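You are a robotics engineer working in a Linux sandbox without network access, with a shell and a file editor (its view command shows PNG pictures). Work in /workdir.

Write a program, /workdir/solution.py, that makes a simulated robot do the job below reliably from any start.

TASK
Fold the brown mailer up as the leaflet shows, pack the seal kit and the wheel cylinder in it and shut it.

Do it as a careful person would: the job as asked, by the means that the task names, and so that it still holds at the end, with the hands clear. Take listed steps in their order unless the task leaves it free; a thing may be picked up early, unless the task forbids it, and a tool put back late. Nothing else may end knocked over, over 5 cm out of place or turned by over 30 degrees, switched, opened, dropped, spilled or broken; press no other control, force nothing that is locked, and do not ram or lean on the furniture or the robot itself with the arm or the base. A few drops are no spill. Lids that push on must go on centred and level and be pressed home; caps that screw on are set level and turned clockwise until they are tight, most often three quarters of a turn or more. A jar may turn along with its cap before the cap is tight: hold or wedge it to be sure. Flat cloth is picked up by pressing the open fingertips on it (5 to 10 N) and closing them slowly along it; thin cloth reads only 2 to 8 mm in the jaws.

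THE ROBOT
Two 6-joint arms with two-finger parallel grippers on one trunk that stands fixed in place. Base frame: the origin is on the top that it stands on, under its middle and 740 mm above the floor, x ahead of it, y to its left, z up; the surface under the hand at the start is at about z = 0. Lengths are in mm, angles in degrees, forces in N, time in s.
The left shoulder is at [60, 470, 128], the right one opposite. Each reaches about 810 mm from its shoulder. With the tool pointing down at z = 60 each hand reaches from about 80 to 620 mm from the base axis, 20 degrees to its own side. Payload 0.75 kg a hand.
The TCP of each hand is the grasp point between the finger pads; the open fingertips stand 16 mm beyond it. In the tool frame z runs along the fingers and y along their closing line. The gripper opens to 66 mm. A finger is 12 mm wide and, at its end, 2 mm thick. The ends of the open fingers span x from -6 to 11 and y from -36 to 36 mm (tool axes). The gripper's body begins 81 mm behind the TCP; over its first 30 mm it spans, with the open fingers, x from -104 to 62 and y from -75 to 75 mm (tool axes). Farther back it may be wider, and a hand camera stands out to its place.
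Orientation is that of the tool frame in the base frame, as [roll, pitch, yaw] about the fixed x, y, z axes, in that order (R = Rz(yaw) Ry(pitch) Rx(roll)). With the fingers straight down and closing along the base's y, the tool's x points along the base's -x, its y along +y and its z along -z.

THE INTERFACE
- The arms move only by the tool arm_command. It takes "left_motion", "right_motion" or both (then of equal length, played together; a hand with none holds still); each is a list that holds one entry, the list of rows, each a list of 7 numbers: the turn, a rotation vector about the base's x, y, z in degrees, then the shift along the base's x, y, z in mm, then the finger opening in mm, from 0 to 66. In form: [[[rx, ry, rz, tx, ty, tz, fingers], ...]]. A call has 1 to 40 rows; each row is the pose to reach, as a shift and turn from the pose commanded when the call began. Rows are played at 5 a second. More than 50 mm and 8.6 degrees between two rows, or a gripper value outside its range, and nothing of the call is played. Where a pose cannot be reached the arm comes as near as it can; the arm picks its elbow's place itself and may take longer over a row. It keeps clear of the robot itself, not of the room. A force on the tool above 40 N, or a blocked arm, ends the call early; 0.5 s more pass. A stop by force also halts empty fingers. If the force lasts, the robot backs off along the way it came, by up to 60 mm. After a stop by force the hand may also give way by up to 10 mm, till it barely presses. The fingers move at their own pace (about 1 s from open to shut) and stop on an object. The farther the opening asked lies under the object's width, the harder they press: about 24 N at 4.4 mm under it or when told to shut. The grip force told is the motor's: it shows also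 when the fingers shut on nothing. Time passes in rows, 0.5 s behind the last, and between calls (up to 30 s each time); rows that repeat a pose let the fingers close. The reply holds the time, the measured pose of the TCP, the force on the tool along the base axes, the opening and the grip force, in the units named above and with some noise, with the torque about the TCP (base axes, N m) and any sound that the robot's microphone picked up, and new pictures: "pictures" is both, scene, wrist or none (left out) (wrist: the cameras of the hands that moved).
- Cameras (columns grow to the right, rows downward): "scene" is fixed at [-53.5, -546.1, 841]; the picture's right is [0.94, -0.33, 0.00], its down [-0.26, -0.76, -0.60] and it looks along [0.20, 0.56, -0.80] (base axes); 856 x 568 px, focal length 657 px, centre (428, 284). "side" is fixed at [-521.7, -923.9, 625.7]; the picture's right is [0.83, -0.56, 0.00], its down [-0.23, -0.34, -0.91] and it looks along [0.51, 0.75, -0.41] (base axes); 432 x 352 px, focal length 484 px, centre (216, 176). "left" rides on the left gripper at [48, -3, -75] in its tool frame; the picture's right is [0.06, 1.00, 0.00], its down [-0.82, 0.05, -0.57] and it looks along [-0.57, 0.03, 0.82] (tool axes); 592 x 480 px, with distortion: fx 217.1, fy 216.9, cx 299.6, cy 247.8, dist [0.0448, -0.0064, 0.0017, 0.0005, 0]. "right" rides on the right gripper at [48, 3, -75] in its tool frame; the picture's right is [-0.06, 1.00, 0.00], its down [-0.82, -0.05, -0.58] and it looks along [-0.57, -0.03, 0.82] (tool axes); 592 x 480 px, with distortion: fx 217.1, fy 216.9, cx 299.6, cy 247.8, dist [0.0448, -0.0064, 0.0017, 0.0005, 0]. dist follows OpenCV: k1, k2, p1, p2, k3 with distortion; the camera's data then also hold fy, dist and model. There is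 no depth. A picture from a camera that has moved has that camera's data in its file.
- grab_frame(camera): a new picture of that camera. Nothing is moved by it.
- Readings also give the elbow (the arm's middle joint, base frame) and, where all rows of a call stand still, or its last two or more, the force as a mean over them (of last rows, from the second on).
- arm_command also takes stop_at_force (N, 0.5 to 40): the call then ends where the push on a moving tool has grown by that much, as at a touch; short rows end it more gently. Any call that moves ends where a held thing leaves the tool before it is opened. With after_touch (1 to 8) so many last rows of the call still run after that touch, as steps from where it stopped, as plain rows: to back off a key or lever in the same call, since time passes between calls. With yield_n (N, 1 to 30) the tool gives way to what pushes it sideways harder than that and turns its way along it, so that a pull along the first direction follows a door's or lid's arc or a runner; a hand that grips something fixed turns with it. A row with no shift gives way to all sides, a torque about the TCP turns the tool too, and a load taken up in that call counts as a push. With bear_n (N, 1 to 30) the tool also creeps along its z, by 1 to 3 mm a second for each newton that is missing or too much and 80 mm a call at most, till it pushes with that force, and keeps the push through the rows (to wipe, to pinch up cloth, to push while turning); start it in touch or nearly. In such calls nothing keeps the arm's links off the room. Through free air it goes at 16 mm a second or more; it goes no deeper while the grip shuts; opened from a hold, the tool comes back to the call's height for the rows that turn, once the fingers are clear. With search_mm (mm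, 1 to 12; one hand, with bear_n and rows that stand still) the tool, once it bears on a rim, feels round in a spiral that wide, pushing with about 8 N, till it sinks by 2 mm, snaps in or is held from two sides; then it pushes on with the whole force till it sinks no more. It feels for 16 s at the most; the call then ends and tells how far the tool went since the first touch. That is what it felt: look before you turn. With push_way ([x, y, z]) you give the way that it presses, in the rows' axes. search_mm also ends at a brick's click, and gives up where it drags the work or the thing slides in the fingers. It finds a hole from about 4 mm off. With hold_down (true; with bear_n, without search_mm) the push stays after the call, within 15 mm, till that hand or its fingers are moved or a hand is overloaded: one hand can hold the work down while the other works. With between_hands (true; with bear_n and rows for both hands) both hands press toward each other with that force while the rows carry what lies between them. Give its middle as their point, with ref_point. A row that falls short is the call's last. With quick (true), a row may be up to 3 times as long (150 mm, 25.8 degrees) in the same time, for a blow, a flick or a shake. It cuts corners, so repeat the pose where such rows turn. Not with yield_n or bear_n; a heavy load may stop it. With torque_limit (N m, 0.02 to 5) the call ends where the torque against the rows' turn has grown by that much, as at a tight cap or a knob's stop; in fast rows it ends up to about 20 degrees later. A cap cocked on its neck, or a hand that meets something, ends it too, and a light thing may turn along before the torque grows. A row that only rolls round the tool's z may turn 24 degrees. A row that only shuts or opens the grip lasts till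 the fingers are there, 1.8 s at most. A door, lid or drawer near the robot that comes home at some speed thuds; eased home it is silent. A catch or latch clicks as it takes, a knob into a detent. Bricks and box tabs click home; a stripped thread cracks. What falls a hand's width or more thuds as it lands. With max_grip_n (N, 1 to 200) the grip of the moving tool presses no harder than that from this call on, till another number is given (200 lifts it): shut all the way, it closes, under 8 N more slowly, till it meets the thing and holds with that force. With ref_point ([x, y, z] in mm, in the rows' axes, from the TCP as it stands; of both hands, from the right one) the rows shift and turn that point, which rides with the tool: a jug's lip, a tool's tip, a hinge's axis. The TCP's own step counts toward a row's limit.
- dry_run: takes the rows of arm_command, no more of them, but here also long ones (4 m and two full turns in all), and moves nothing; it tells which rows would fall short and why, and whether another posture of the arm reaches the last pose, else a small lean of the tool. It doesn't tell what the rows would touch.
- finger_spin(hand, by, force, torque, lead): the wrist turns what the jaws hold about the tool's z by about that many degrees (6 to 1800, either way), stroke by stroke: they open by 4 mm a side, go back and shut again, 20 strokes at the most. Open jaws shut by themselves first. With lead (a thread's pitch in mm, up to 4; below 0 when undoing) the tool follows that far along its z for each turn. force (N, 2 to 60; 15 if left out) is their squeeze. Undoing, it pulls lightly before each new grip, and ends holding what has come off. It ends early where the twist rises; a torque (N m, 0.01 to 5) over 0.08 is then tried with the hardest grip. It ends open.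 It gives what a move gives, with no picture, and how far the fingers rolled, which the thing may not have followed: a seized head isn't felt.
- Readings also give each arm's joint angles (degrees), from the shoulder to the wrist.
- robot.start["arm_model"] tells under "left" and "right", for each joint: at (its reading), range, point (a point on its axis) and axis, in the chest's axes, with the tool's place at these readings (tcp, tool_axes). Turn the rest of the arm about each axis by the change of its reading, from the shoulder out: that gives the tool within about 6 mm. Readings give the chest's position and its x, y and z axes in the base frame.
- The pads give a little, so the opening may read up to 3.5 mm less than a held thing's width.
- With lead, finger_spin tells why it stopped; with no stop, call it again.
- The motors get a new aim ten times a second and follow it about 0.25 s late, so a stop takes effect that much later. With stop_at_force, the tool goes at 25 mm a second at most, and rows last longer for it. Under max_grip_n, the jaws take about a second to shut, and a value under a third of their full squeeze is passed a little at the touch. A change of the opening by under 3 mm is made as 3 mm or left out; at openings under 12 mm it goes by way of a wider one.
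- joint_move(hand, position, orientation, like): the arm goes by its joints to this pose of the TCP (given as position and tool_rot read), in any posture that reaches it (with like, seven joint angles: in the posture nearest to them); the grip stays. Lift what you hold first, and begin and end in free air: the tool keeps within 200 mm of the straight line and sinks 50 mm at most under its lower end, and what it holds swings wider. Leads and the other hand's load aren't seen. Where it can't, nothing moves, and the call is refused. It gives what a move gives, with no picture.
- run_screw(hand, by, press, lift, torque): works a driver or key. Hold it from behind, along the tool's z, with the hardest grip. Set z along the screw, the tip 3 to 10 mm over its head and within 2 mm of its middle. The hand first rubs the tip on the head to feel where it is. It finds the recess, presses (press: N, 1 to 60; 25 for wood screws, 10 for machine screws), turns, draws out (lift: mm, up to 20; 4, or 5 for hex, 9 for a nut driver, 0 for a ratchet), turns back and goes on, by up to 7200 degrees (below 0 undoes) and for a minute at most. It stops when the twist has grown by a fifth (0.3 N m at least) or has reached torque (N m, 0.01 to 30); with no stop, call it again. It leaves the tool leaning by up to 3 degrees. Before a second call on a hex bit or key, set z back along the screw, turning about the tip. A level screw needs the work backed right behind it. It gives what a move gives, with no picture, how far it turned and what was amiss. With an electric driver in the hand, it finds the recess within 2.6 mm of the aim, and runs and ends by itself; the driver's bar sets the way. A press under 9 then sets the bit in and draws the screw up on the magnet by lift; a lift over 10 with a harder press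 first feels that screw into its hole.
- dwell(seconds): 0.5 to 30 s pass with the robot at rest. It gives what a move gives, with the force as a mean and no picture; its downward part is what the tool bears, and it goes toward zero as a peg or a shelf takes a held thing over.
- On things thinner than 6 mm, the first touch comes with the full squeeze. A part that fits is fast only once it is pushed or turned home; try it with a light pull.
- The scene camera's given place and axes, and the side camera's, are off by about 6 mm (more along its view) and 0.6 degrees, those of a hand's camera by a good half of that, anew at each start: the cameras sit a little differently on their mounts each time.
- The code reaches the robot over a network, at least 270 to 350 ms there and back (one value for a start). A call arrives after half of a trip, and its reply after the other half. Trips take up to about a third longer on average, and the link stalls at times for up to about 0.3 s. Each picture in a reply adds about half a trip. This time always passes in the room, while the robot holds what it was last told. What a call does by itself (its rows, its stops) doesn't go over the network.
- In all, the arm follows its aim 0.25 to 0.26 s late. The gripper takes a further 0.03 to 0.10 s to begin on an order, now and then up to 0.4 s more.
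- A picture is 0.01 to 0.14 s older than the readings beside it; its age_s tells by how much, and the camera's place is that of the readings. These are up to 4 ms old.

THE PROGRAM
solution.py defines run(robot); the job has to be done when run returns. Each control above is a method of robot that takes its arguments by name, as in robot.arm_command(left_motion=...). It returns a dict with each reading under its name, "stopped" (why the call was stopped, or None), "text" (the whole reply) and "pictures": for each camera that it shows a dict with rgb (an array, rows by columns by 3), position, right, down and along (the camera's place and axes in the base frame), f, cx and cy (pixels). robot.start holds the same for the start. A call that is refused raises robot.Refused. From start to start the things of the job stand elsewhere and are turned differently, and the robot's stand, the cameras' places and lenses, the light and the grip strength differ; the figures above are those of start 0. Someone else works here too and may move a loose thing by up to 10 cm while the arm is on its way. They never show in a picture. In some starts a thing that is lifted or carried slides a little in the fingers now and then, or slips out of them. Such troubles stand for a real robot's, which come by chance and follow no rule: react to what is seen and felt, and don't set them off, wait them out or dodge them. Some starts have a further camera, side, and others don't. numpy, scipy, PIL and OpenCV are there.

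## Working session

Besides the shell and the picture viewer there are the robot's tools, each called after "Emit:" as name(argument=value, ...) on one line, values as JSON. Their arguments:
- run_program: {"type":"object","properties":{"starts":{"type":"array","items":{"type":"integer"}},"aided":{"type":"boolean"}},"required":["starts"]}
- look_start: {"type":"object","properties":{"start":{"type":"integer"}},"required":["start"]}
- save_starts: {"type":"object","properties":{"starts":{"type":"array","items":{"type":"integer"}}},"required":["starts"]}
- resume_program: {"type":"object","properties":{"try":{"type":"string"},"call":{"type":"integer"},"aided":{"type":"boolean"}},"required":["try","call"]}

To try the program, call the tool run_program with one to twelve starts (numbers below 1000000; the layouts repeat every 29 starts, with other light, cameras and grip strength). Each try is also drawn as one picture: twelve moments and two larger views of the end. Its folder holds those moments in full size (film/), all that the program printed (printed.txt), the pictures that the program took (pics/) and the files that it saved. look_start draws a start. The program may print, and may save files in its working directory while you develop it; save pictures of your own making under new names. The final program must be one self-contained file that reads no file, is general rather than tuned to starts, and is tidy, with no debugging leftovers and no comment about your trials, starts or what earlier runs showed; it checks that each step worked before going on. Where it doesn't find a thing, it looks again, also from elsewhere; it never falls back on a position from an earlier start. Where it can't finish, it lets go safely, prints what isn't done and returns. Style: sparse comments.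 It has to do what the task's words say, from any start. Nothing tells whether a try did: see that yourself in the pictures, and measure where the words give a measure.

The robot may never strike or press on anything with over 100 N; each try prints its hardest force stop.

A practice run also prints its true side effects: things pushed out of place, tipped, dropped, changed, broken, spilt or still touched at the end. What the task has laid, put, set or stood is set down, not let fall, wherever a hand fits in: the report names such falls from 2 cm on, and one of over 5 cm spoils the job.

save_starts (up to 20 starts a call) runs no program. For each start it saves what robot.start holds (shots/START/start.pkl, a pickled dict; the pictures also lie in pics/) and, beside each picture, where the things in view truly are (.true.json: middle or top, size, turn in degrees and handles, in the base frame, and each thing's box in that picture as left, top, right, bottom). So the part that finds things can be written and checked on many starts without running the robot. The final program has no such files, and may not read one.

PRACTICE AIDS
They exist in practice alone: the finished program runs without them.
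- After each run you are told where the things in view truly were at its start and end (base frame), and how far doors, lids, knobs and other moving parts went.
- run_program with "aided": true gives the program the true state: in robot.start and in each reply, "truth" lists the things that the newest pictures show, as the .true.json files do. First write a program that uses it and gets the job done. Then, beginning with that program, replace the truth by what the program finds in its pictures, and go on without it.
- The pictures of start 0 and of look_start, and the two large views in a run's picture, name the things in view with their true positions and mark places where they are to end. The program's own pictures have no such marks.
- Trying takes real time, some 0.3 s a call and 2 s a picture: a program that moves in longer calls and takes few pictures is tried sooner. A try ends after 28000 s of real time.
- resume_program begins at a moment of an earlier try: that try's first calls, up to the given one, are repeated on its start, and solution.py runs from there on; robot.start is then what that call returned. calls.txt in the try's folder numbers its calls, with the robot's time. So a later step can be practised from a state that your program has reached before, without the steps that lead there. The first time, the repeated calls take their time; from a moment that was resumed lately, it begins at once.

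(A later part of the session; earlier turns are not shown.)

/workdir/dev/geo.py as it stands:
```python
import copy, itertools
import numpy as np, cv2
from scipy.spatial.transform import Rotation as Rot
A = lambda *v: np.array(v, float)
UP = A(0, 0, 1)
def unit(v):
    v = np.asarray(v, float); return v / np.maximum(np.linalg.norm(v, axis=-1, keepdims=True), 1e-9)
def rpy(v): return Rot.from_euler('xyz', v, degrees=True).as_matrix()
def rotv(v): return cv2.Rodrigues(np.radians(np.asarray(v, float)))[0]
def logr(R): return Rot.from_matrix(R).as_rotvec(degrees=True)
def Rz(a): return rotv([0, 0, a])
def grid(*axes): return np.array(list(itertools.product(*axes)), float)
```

View /tmp/v.png

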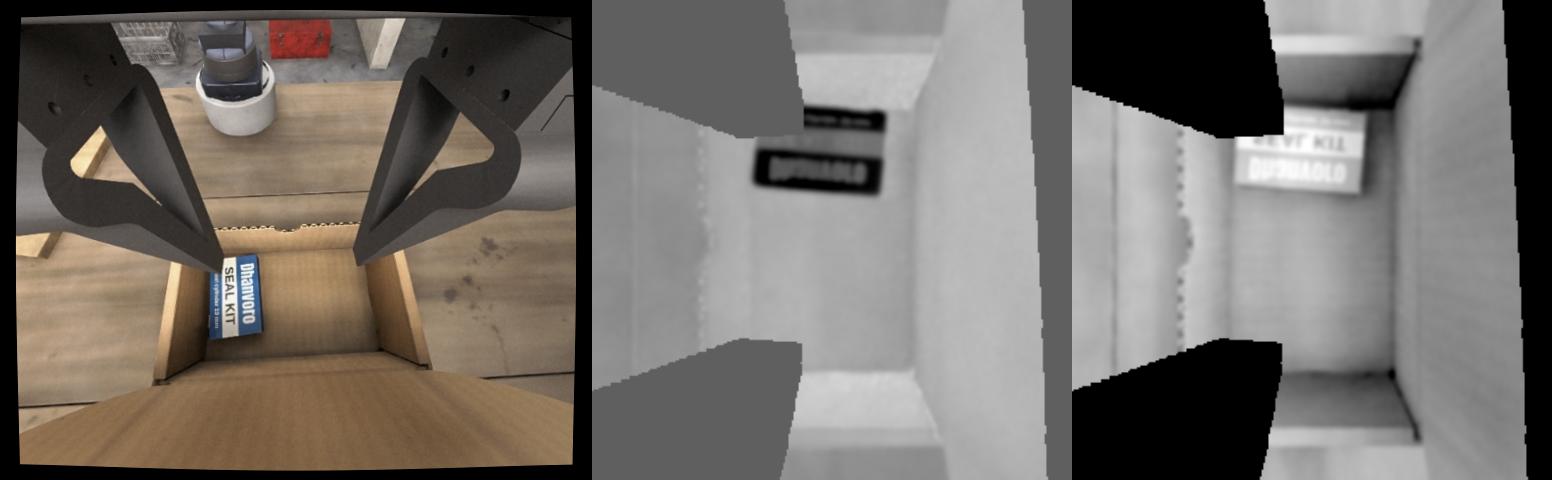

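```bash
cd /workdir; ls dev; wc -l dev/*.py; cat b.sh; cat rs.py
```

```text
act.py
arm.py
box.py
c.py
cal1.pkl
cal4.py
chk.py
dbg.py
e10.py
ed.py
geo.py
goods.py
job.py
lay.py
lib0.py
o
old
plan.py
see.py
t1.py
t2.py
t3.py
tab.py
tl.py
track.py
tt.py
util.py
vt.py
x1.py
x10.py
x11.py
x2.py
x3.py
x4.py
x5.py
x6.py
x7.py
x8.py
x9.py
   109 dev/act.py
   165 dev/arm.py
    35 dev/box.py
    12 dev/c.py
    30 dev/cal4.py
    49 dev/chk.py
    91 dev/dbg.py
    13 dev/e10.py
    15 dev/ed.py
    12 dev/geo.py
    29 dev/goods.py
   460 dev/job.py
    15 dev/lay.py
    71 dev/lib0.py
    72 dev/plan.py
   170 dev/see.py
     8 dev/t1.py
    14 dev/t2.py
    30 dev/t3.py
    10 dev/tab.py
    22 dev/tl.py
    58 dev/track.py
    42 dev/tt.py
    21 dev/util.py
    24 dev/vt.py
     6 dev/x1.py
     9 dev/x10.py
     9 dev/x11.py
    17 dev/x2.py
    11 dev/x3.py
    34 dev/x4.py
    16 dev/x5.py
    11 dev/x6.py
    15 dev/x7.py
    11 dev/x8.py
     8 dev/x9.py
  1724 total
#!/bin/bash
# b.sh 'python lines': dev build
cd /workdir; (cat dev/geo.py dev/box.py dev/arm.py dev/see.py dev/track.py dev/goods.py dev/act.py dev/job.py dev/dbg.py; for a in "$@"; do if [ -f "$a" ]; then cat "$a"; else echo "$a"; fi; done) > solution.py; python3 -m py_compile solution.py
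#!/usr/bin/env python3
"""rs.py RUNNO STEP: arm a resume from the state saved after STEP (no args: disarm)"""
import sys,os,glob,pickle,shutil
if len(sys.argv)<2:
    if os.path.exists('/workdir/resume.pkl'): os.remove('/workdir/resume.pkl')
else:
    d=sorted(glob.glob('/workdir/runs/'+sys.argv[1]+'*'))[0];shutil.copy(f'{d}/state_{sys.argv[2]}.pkl','/workdir/resume.pkl')
    print('try',os.path.basename(d),'call',pickle.load(open('/workdir/resume.pkl','rb'))['n'])
```

```bash
cd /workdir; cat dev/geo.py dev/box.py dev/arm.py dev/act.py
```

```text
import copy, itertools
import numpy as np, cv2
from scipy.spatial.transform import Rotation as Rot
A = lambda *v: np.array(v, float)
UP = A(0, 0, 1)
def unit(v):
    v = np.asarray(v, float); return v / np.maximum(np.linalg.norm(v, axis=-1, keepdims=True), 1e-9)
def rpy(v): return Rot.from_euler('xyz', v, degrees=True).as_matrix()
def rotv(v): return cv2.Rodrigues(np.radians(np.asarray(v, float)))[0]
def logr(R): return Rot.from_matrix(R).as_rotvec(degrees=True)
def Rz(a): return rotv([0, 0, a])
def grid(*axes): return np.array(list(itertools.product(*axes)), float)
def mirrored(half): return half + [(u, -v) for u, v in half[::-1] if v]
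def panels():
    """name: (parent, point on the crease, way in which the flat panel points, outline)"""
    P = dict(base=(None, (0, 0), (1, 0), mirrored([(-51.5, 88.2), (51.5, 88.2)])),
             front=('base', (-51.5, 0), (-1, 0), mirrored([(-106, 0), (-109, 7.4), (-116.6, 10.5), (-116.6, 85), (-51.5, 85)])),
             back=('base', (51.5, 0), (1, 0), mirrored([(51.5, 85), (116.5, 85)])),
             lid=('back', (116.5, 0), (1, 0), mirrored([(116.5, 77), (216.1, 77)])),
             tuck=('lid', (216.1, 0), (1, 0), mirrored([(216.1, 72.6), (255, 72.4), (263, 70), (268.5, 65.6), (272.3, 60), (274.2, 52)])))
    ear = [(54.5, 85), (58, 132.3), (98.4, 132.3), (113, 106.3), (114.8, 85)]
    wing = [(120, 77), (124.5, 97.7), (131.8, 108.4), (141, 118), (150.7, 126), (160.3, 132.8), (189.5, 132.9), (209, 77)]
    band = lambda w0, v0, w1, v1: [(-w0, v0), (-w1, v1), (w1, v1), (w0, v0)]
    for s, n in ((1, 'L'), (-1, 'R')):
        for name, parent, v, poly in (('fear', 'front', 85, [(-u, v) for u, v in ear]), ('bear', 'back', 85, ear), ('wing', 'lid', 77, wing),
                                      ('outer', 'base', 88.2, band(52.9, 88.2, 52.9, 153.2)), ('top', 'outer' + n, 153.2, band(48.7, 153.2, 48.7, 160)),
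                                      ('inner', 'top' + n, 160, band(48.7, 160, 45.7, 223))):
            P[name + n] = (parent, (0, s * v), (0, s), [(u, s * v) for u, v in poly])
    return P
PANELS = panels()
class Mailer:
    """Pose and crease angles. Its frame: origin under the middle of the floor, u toward the lid, v to the left."""
    def __init__(s):
        s.p, s.yaw, s.angle = np.zeros(3), 0., dict.fromkeys(PANELS, 0.)
    def at(s, *p): return s.p + Rz(s.yaw) @ A(*p)
    def way(s, *p): return Rz(s.yaw) @ A(*p)
    def local(s, p): return (p - s.p) @ Rz(s.yaw)
    def aim(s, heading, tilt, roll=0): return aim(heading + s.yaw, tilt, roll)
    def frames(s, **angle):
        F = {}
        for name, (parent, at, out, _) in PANELS.items():
            if parent is None: F[name] = Rz(s.yaw), s.p; continue
            R, t = F[parent]; h = A(*at, 1.5); Q = rotv(A(out[1], -out[0], 0) * angle.get(name, s.angle[name]))
            F[name] = R @ Q, t + R @ (h - Q @ h)
        return F
    def on(s, name, u, v, z=1.5, **angle):
        R, t = s.frames(**angle)[name]; return R @ A(u, v, z) + t
def frame(z, x):
    z = unit(z); x = unit(np.asarray(x, float) - z * np.dot(x, z))
    return np.column_stack([x, np.cross(z, x), z])
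DOWN = frame([0, 0, -1], [-1, 0, 0])
def aim(heading, tilt, roll=0):
    """Fingers lean by tilt from straight down toward heading; at roll 0 they close across that heading."""
    return Rz(heading) @ rotv([0, -tilt, 0]) @ Rz(roll) @ DOWN
JOINTS = [0, 1, 3, 4, 5, 6]
TIP = A(2., 0, 16)
class Kin:
    def __init__(s, m, chest):
        s.q0 = A(*m['at'])[JOINTS]; s.range = np.array(m['range'], float)[JOINTS] + (1.5, -1.5)
        s.axis = [unit(m['axis'][j]) for j in JOINTS]; s.point = [A(*m['point'][j]) + chest for j in JOINTS]
        s.tcp = A(*m['tcp']) + chest
        U, _, V = np.linalg.svd(np.array(m['tool_axes'], float).T); s.tool = U @ V
    def warped(s, e):
        """The same arm with errors in the zeros of its joints, and with its foot shifted and tilted."""
        k = copy.copy(s); Q = rotv(e[9:12]); move = lambda p: Q @ (p - s.point[0]) + s.point[0] + e[6:9]
        k.q0, k.axis, k.point, k.tcp, k.tool = s.q0 - e[:6], [Q @ a for a in s.axis], [move(p) for p in s.point], move(s.tcp), Q @ s.tool
        return k
    def fk(s, q, full=False):
        R, t, ax, pt = np.eye(3), np.zeros(3), [], []
        for a0, p0, d in zip(s.axis, s.point, q - s.q0):
            a, p = R @ a0, R @ p0 + t; ax.append(a); pt.append(p)
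            Q = rotv(a * d); R = Q @ R; t = Q @ (t - p) + p
        p, R = R @ s.tcp + t, R @ s.tool
        if not full: return p, R
        ax, pt = np.array(ax), np.array(pt)
        return p, R, np.r_[np.radians(np.cross(ax, p - pt)).T, ax.T], pt
    def ik(s, p, R, q, turn=3, off=A(0, 0, 0)):
        W = A(1, 1, 1, turn, turn, turn)
        for _ in range(60):
            p1, R1, J, _ = s.fk(q, True); p1 = p1 + R1 @ off
            if off.any(): J[:3] += np.radians(np.cross(J[3:].T, R1 @ off)).T
            e = np.r_[p - p1, np.degrees(cv2.Rodrigues(R @ R1.T)[0].ravel())] * W
            if np.abs(e).max() < .02: break
            pull = (J.T @ (W * e)); J = J * W[:, None] * np.where(pull > 0, q < s.range[:, 1], q > s.range[:, 0]); d = np.linalg.solve(J.T @ J + np.eye(6) * .01, J.T @ e)
            q = np.clip(q + d * 15 / max(15, np.abs(d).max()), *s.range.T)
        return q, np.abs(e).max()
    def solve(s, p, R):
        """Joint angles for a pose with the wrist bent downward, or None."""
        w = p - R[:, 2] * 200 - s.point[0]; w0 = s.point[4] - s.point[0]
        q1 = s.q0[0] + s.axis[0][2] * ((np.degrees(np.arctan2(w[1], w[0]) - np.arctan2(w0[1], w0[0])) + 180) % 360 - 180)
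        for q6 in (0, 120, -120):
            q, err = s.ik(p, R, A(q1, 10, 100, 0, 60, q6))
            if err < 1 and q[4] > 0 and abs(q[3]) < 150: return q
class Hand:
    def __init__(s, bot, name):
        s.bot, s.name = bot, name
        s.real = s.kin = Kin(bot.last['arm_model'][name], A(0, 0, round(bot.last['chest position'][2])))
        s.way = np.zeros(6); s.bias = np.zeros(6)
        s.drag = A(.22, 1., .45, .12, .18, .05); s.doubt = np.array([np.diag([.1, (.35 * f) ** 2]) for f in s.drag]); s.learnt = s.q()
        s.aim = s.q(); s.cmd = s.kin.fk(s.aim + s.lead(s.aim))
        s.grip = float(np.clip(round(s.width()), 0, 66))
    def get(s, k): return np.array(s.bot.last[s.name + '_' + k], float)
    def width(s): return float(s.get('gripper_width'))
    def read(s): return s.get('position'), rpy(s.get('tool_rot'))
    def q(s):
        q = s.get('joint angles')[JOINTS]; p, R, J, _ = s.kin.fk(q, True); J = J[:3]
        return q + J.T @ np.linalg.solve(J @ J.T + np.eye(3) * .3, s.get('position') - p)
    def true(s): return s.real.fk(s.q())
    def tip(s, off=TIP):
        p, R = s.true(); return p + R @ off
    def lead(s, q):
        """How far the command has to run ahead of each joint: sag under the arm's weight and friction."""
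        r = s.stretch(q)
        return A(0, -.55 * r, -.45, 0, -.05, 0) + s.drag * s.way * A(1, .35 + .75 * r, 1, 1, 1, 1) + s.bias
    def stretch(s, q):
        pt = s.kin.fk(q, True)[3]; return np.linalg.norm(pt[4, :2] - pt[0, :2]) / 450
    def learn(s):
        """Takes what the joints still lack, at rest in free air, into the estimates of sag and friction. A stretched arm tells nothing."""
        q = s.q(); miss = (s.aim - q) * (q[2] > 25); moved = np.abs(q - s.learnt).max()
        for j, w in enumerate(s.way * A(1, .35 + .75 * s.stretch(q), 1, 1, 1, 1)):
            P = s.doubt[j] + np.diag([.02 + min(moved, 40) * .002, .0005]); H = A(1, w); K = P @ H / (H @ P @ H)
            s.bias[j] = np.clip(s.bias[j] + K[0] * miss[j], -3, 3); s.drag[j] = np.clip(s.drag[j] + K[1] * miss[j], 0, 2); s.doubt[j] = P - np.outer(K, H @ P)
        s.aim = s.learnt = q
    def rebase(s):
        s.cmd = s.read(); s.aim = s.q(); s.way = np.zeros(6); s.bias = np.zeros(6)
    def sunk(s, by): s.cmd = s.cmd[0] + by, s.cmd[1]
    def aimed(s, off=TIP):
        p, R = s.real.fk(s.aim); return p + R @ off, R
    def rows(s, way, speed, turn, off):
        p, R = s.aimed(off); q = s.aim; g = s.grip; out = []
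        for w in way:
            w = (*w, None, None)
            p1 = p if w[0] is None else np.asarray(w[0], float); R1 = R if w[1] is None else w[1]; g1 = g if w[2] is None else w[2]
            d = logr(R1 @ R.T)
            n = max(1, int(np.ceil(max(np.linalg.norm(p1 - p) / speed, np.linalg.norm(d) / turn) - 1e-3)))
            for k in range(1, n + 1):
                Rk = rotv(d * k / n) @ R; pk = p + (p1 - p) * k / n
                last = q; q, err = s.real.ik(pk - Rk @ off, Rk, q)
                if err > 1: log('UNREACHABLE', s.name, pk, q, err); q, err = s.real.ik(pk, Rk, last, .6, off)
                if err > 20 or np.abs(q - last).max() > 60: raise Blocked
                out.append((q, g + (g1 - g) * k / n))
            p, R, g = p1, R1, g1
        return out
    def swing(s, p, R, grip, off=TIP):
        """Rows to a pose far off: the point goes straight, the wrist turns the way its joints allow."""
        q0, q1 = s.aim, s.real.solve(p - R @ off, R); p0 = s.aimed(off)[0]
        if q1 is None or abs(q1 - q0)[3:].max() < 60: return [(p, R, grip)]
        Rs = [s.real.fk(q0 + (q1 - q0) * t)[1] for t in np.linspace(0, 1, 9)]
        return [(p0 + (p - p0) * k / 8, Rs[k], grip) for k in range(1, 9)]
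    def play(s, rows):
        p0, R0 = s.cmd; out = []
        for q, s.grip in rows:
            s.way = np.clip(s.way + (q - s.aim) / .08, -1, 1); s.aim = q
            p, R = s.kin.fk(q + s.lead(q)); step, turn = p - s.cmd[0], logr(R @ s.cmd[1].T)
            k = 1 / max(1, np.linalg.norm(step) / 49, np.linalg.norm(turn) / 8.5)
            s.cmd = p, R = s.cmd[0] + k * step, rotv(k * turn) @ s.cmd[1]
            out.append([*map(float, logr(R @ R0.T)), *map(float, p - p0), float(s.grip)])
        return [out]
class Blocked(Exception):
    """A move met something."""
class Lost(Blocked):
    """The mailer is not where it was thought to be."""
class Failed(Exception):
    """A step cannot be done."""
DOWNWARD = dict(push_way=[0, 0, -1])
class Bot:
    def __init__(s, robot):
        s.r = robot; s.last = robot.start; s.box = Mailer(); s.holds = {}; s.seated, s.packed = set(), set(); s.clicks = 0; s.station = s.load = None
        s.L, s.R = s.hands = Hand(s, 'left'), Hand(s, 'right')
    def call(s, name, **a):
        r = getattr(s.r, name)(**a)
        if 'left_position' in r: s.last = r
        s.clicks += 'click' in r.get('text', '')
        return r
    def go(s, ways, speed=30, turn=6.5, hold=1, off=TIP, renew=True, **kw):
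        """Moves hands through waypoints (place, orientation, opening). It goes on after a stop that was not their fault."""
        rows = {h: h.rows(w, speed, turn, off) for h, w in ways.items()}; n = max(len(v) for v in rows.values()) + hold; i = stops = 0
        for v in rows.values(): v += [v[-1]] * (n - len(v))
        while i < n:
            r = s.call('arm_command', **{h.name + '_motion': h.play(v[i:i + 40]) for h, v in rows.items()}, **kw)
            if not r['stopped']:
                for h in ways:
                    if h.name + ' hand out of reach' in r['text']: h.rebase()
                i += 40; continue
            stops += 1; guilty = [h for h in s.hands if '(%s hand)' % h.name in r['text'] and 'left the tool' not in r['stopped']]
            for h in s.hands: h.rebase()
            for h in list(s.holds):
                tag, force = s.holds.pop(h)
                if h in ways: continue
                if renew and force: before = h.tip(); s.press([h], force * (.85 if h in guilty else 1), tag); s.box.p = s.box.p + (h.tip() - before) * (.8, .8, 0)
                else: s.holds[h] = None if tag != 'wall' else tag, 0
            if stops > 2 or any(h in ways for h in guilty): raise Blocked
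            i += int(np.argmin(sum(np.array([np.abs(q - h.aim).max() for q, _ in v[i:i + 40]]) for h, v in rows.items())))
        return r
    def press(s, hands, force, tag):
        """Bears down on the work, and keeps doing so."""
        for f in force * A(1, .8, .6):
            try: s.go({h: [(None,)] for h in hands}, hold=7, bear_n=float(f), **DOWNWARD); break
            except Blocked: continue
        s.holds.update(dict.fromkeys(hands, (tag, f)))
    def holding(s, h, tag): return s.holds.get(h, (None,))[0] == tag
    def settle(s, goals, off=TIP, tol=1., n=3):
        for _ in range(n):
            bad = {h: [g] for h, g in goals.items() if np.linalg.norm(h.tip(off) - g[0]) > tol}
            for h in goals: h.learn()
            if not bad: break
            s.go(bad, off=off)
    def resync(s, h):
        """Sets the commanded pose anew, in free air, after pressing has shifted it."""
        s.holds.pop(h, None); h.cmd = p, R = h.kin.fk(h.aim + h.lead(h.aim))
        try: s.call('joint_move', hand=h.name, position=[*map(float, p)], orientation=[*map(float, Rot.from_matrix(R).as_euler('xyz', degrees=True))])
        except s.r.Refused: log('REFUSED'); h.cmd = h.kin.fk(h.q() + h.lead(h.aim)); h.aim = h.q()
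def pad(R, width): return finger(R, -UP, width)
def finger(R, way, width):
    """The tip of the finger that lies toward a way."""
    return TIP + A(0, width / 2, 0) * np.sign(R[:, 1] @ way + 1e-9)
def corners(R, width): return (grid((-6, 11), (-width / 2 - 2, width / 2 + 2), (16,)) - TIP) @ R.T
def sole(R, width=0):
    """The lowest point of the fingertips, from their middle."""
    C = corners(R, width); w = np.exp(C[:, 2].min() - C[:, 2]); return A(*(w @ C / w.sum())[:2], C[:, 2].min())
def give(h):
    """How far the arm yields upward, in mm per N."""
    return .1 + .9 * (np.linalg.norm((h.tip() - h.kin.point[0])[:2]) / 600) ** 2
def travel(b, h, *poses, grip=0, off=TIP):
    for p, R in poses: b.go({h: h.swing(p, R, grip, off)}, off=off, hold=0)
def touch(b, h, p, R, off):
    """Sets a fingertip lightly on the table."""
    p = p + ((R @ (off - TIP))[2] - sole(R, h.grip)[2]) * UP
    b.go({h: [(p + 20 * UP, R), (p + 9 * UP,)]}, off=off, speed=8)
    b.settle({h: (p + 6 * UP, R)}, off=off, n=2)
    b.go({h: [(p - max(2, 3 * give(h)) * UP,)]}, off=off, speed=4)
    for _ in range(4):
        z = h.tip(off)[2]; b.go({h: [(h.aimed(off)[0] - 1.5 * UP,)]}, off=off)
        if z - h.tip(off)[2] < .4: break
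    log('  touch', h.name[0], 'z %.1f give %.2f pen %.1f' % (h.tip(off)[2] - p[2], give(h), (h.tip(off) - h.aimed(off)[0])[2]), 'F', h.get('force'))
def hold(b, goals, force, tag):
    """Presses on the card with the fingertips."""
    low = {h: p - sole(R, h.grip) for h, (p, R) in goals.items()}
    b.go({h: [(low[h] + 24 * UP, goals[h][1]), (low[h] + 8 * UP,)] for h in goals}, speed=14)
    b.settle({h: (low[h] + 5 * UP, goals[h][1]) for h in goals}, tol=2, n=1)
    b.go({h: [(low[h],)] for h in goals}, speed=4, hold=0); b.press(goals, force, tag)
    for h in goals: log('  hold', h.name[0], b.box.local(h.tip() - low[h] + b.box.p), 'F', h.get('force'))
def let_go(b, hands, by=60):
    """Lifts off the card. Shut fingertips rock on the way, as they can catch in it."""
    hands = [h for h in hands if h in b.holds]
    def way(h):
        p, R = h.tip(), h.aimed()[1]; rock = [(p + z * UP, R @ rotv([0, a, 0])) for z, a in ((8, 0), (14, 16), (21, -3)) if h.grip == 0]
        return rock + [(p + 25 * UP, R), (p + 25 * UP - (by - 25) * R[:, 2],)]
    lift = lambda: hands and b.go({h: way(h) for h in hands}, speed=20, turn=4, hold=0)
    try: lift()
    except Blocked: lift()
    for h in hands: b.resync(h)
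def sink(b, h, z):
    """Lowers the hand in small steps till it rests on something, or down to z."""
    lag = lambda: h.tip()[2] - h.aimed()[0][2]; free = lag()
    while h.aimed()[0][2] > z and lag() < free + 2: b.go({h: [(h.aimed()[0] - 1.8 * UP,)]}, hold=0)
    log('  sank', h.tip(), 'lag %.1f %.1f' % (free, lag()), h.get('force'))
def back_out(b, h):
    """Draws a hand that is near the work back along its fingers."""
    for _ in range(3):
        p, R = h.true(); b.holds.pop(h, None)
        if p[2] > 230 or np.linalg.norm(p - b.box.p) > 260 and p[2] > 90: break
        try:
            if h.get('gripper_force') > 4 and h.width() > 2: b.go({h: [(None, None, min(66, h.width() + 14))]}, hold=3, max_grip_n=200)
            b.go({h: [(h.tip() - 25 * R[:, 2],), (h.tip() - 75 * R[:, 2] + 10 * UP,)]}, speed=12, max_grip_n=200); break
        except Blocked: continue
    b.resync(h)
def follow(b, h, way, off=TIP, most=28, near=2.5, tries=3):
    """Goes through poses under load, one at a time, and leads by what the arm has yielded so far."""
    lag, start = np.zeros(3), b.box.p
    for k, (p, *rest) in enumerate(way + way[-1:] * tries):
        p = p + b.box.p - start
        b.go({h: [(p + lag, *rest)]}, speed=9, off=off, hold=0); lack = p - h.tip(off)
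        if k >= len(way) - 1: log('    lack', lack @ Rz(b.box.yaw), 'lag', lag @ Rz(b.box.yaw), 'F', (h.get('force') @ Rz(b.box.yaw)).round(), 'other', (b.L if h is b.R else b.R).get('force').round())
        if k >= len(way) - 1 and np.linalg.norm(lack) < near: break
        lag = lag + .85 * lack; lag *= min(1, most / np.linalg.norm(lag))
def steer(b, h, way, loose=A(0, 0, 0), **kw):
    """Like follow, but with time for the fingers at each pose. Along loose the hand may stay off."""
    lag, start = np.zeros(3), b.box.p
    for p, *rest in way:
        p = p + b.box.p - start; b.go({h: [(p + lag, *rest)]}, speed=10, **kw); lack = p - h.tip(); lag += .7 * (lack - loose * (loose @ lack)); peek(b, 'steer', h.name)
    return lag
def arc(at, a0, a1, step=9): return [at(a) for a in np.linspace(a0, a1, int(abs(a1 - a0) / step) + 2)[1:]]
def blend(m, a0, a1, R0, R1): return lambda a: m.aim(*(A(*R0) + (A(*R1) - R0) * np.clip((a - a0) / (a1 - a0), 0, 1)))
FLANKS = np.array([(x, y * (2 + .44 * d), -d) for d in np.arange(0, 60, 1.) for x in (min(-8, -5 - .33 * d), max(9, 5 + .33 * d)) for y in (-1, 1)])
def face(m, name, u, v, R, top=99, inner=False):
    """Where the shut fingertips are when they, or their flanks up to top above them, bear on a panel's outer (or inner) face, for each angle of its crease."""
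    _, _, out, shape = PANELS[name]; rest = max(np.dot(shape, out)) - np.dot((u, v), out)
    def at(a, **others):
        F, t = m.frames(**{name: a}, **others)[name]; n = F[:, 2] * (-1 if inner else 1); Q = R(a) if callable(R) else R; P = FLANKS @ Q.T
        return F @ A(u, v, 3 * inner) + t - n * (P @ n)[(P @ F @ A(*out, 0) < rest) & (P[:, 2] < top)].max(), Q
    return at
def clasp(b, h, pose):
    """Takes an upright wall in the jaws from above."""
    p, Q = pose(); travel(b, h, (p - 80 * Q[:, 2], Q), grip=40); look(b); p, Q = pose()
    b.settle({h: (p - 45 * Q[:, 2], Q)}, n=2); b.go({h: [(p,)]}, speed=12); b.settle({h: (p, Q)}, n=1, tol=2); b.go({h: [(None, None, 0)]}, hold=6)
def unclasp(b, h):
    b.go({h: [(None, None, 36)]}, hold=3); b.go({h: [(h.tip() - 80 * h.true()[1][:, 2],)]}, speed=15, hold=0); b.resync(h)
STATIONS = dict(back=(148, 166, 53), front=(270, 158, 11), R=(236, 162, 8), L=(264, 58, 0))
def carry(b, h, pose, station, slack=6, **expect):
    """Slides the mailer to a station by one of its walls. The wall bends before the mailer follows, so a second try aims beyond."""
    m, b.station = b.box, station; x, y, yaw = STATIONS[station]; lead = np.zeros(3)
    for k in range(5):
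        miss = A(x, y, 0) - m.p
        if abs(yaw - m.yaw) < 2.5 + k and np.linalg.norm(miss) < slack + 3 * k: return
        if k == 4: raise Failed
        if k: lead += .7 * miss * min(1, 25 / np.linalg.norm(miss))
        clasp(b, h, pose); before = A(*m.p[:2], m.yaw); R = Rz(yaw - m.yaw); goal = A(x, y, 1.5) + lead + R @ (h.tip() - m.p), R @ h.aimed()[1]
        b.go({h: [goal]}, speed=14, turn=3.5); b.settle({h: goal}, n=1, tol=2); show(b, 'carried', h); unclasp(b, h); look(b, place=A(x, y, yaw), was=before, **expect)
class Side:
    """The mailer as seen for the work on one side. Figures are given for the right one and mirrored for the left."""
    def __init__(s, b, end):
        s.m, s.end, s.k = b.box, end, 1 if end == 'R' else -1; s.work, s.hold = (b.R, b.L)[::s.k]
    def n(s, name): return name if name in PANELS else name + s.end
    def all(s, **angles): return {s.n(k): a for k, a in angles.items()}
    def at(s, u, v, z): return s.m.at(u, v * s.k, z)
    def way(s, u, v, z): return s.m.way(u, v * s.k, z)
    def aim(s, heading, tilt, roll): return s.m.aim(heading * s.k, tilt, roll * s.k)
    def on(s, name, u, v, z=1.5, **angles): return s.m.on(s.n(name), u, v * s.k, z, **s.all(**angles))
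    def face(s, name, u, v, R, **kw): return face(s.m, s.n(name), u, v * s.k, R, **kw)
    def angle(s, name): return s.m.angle[s.n(name)]
```

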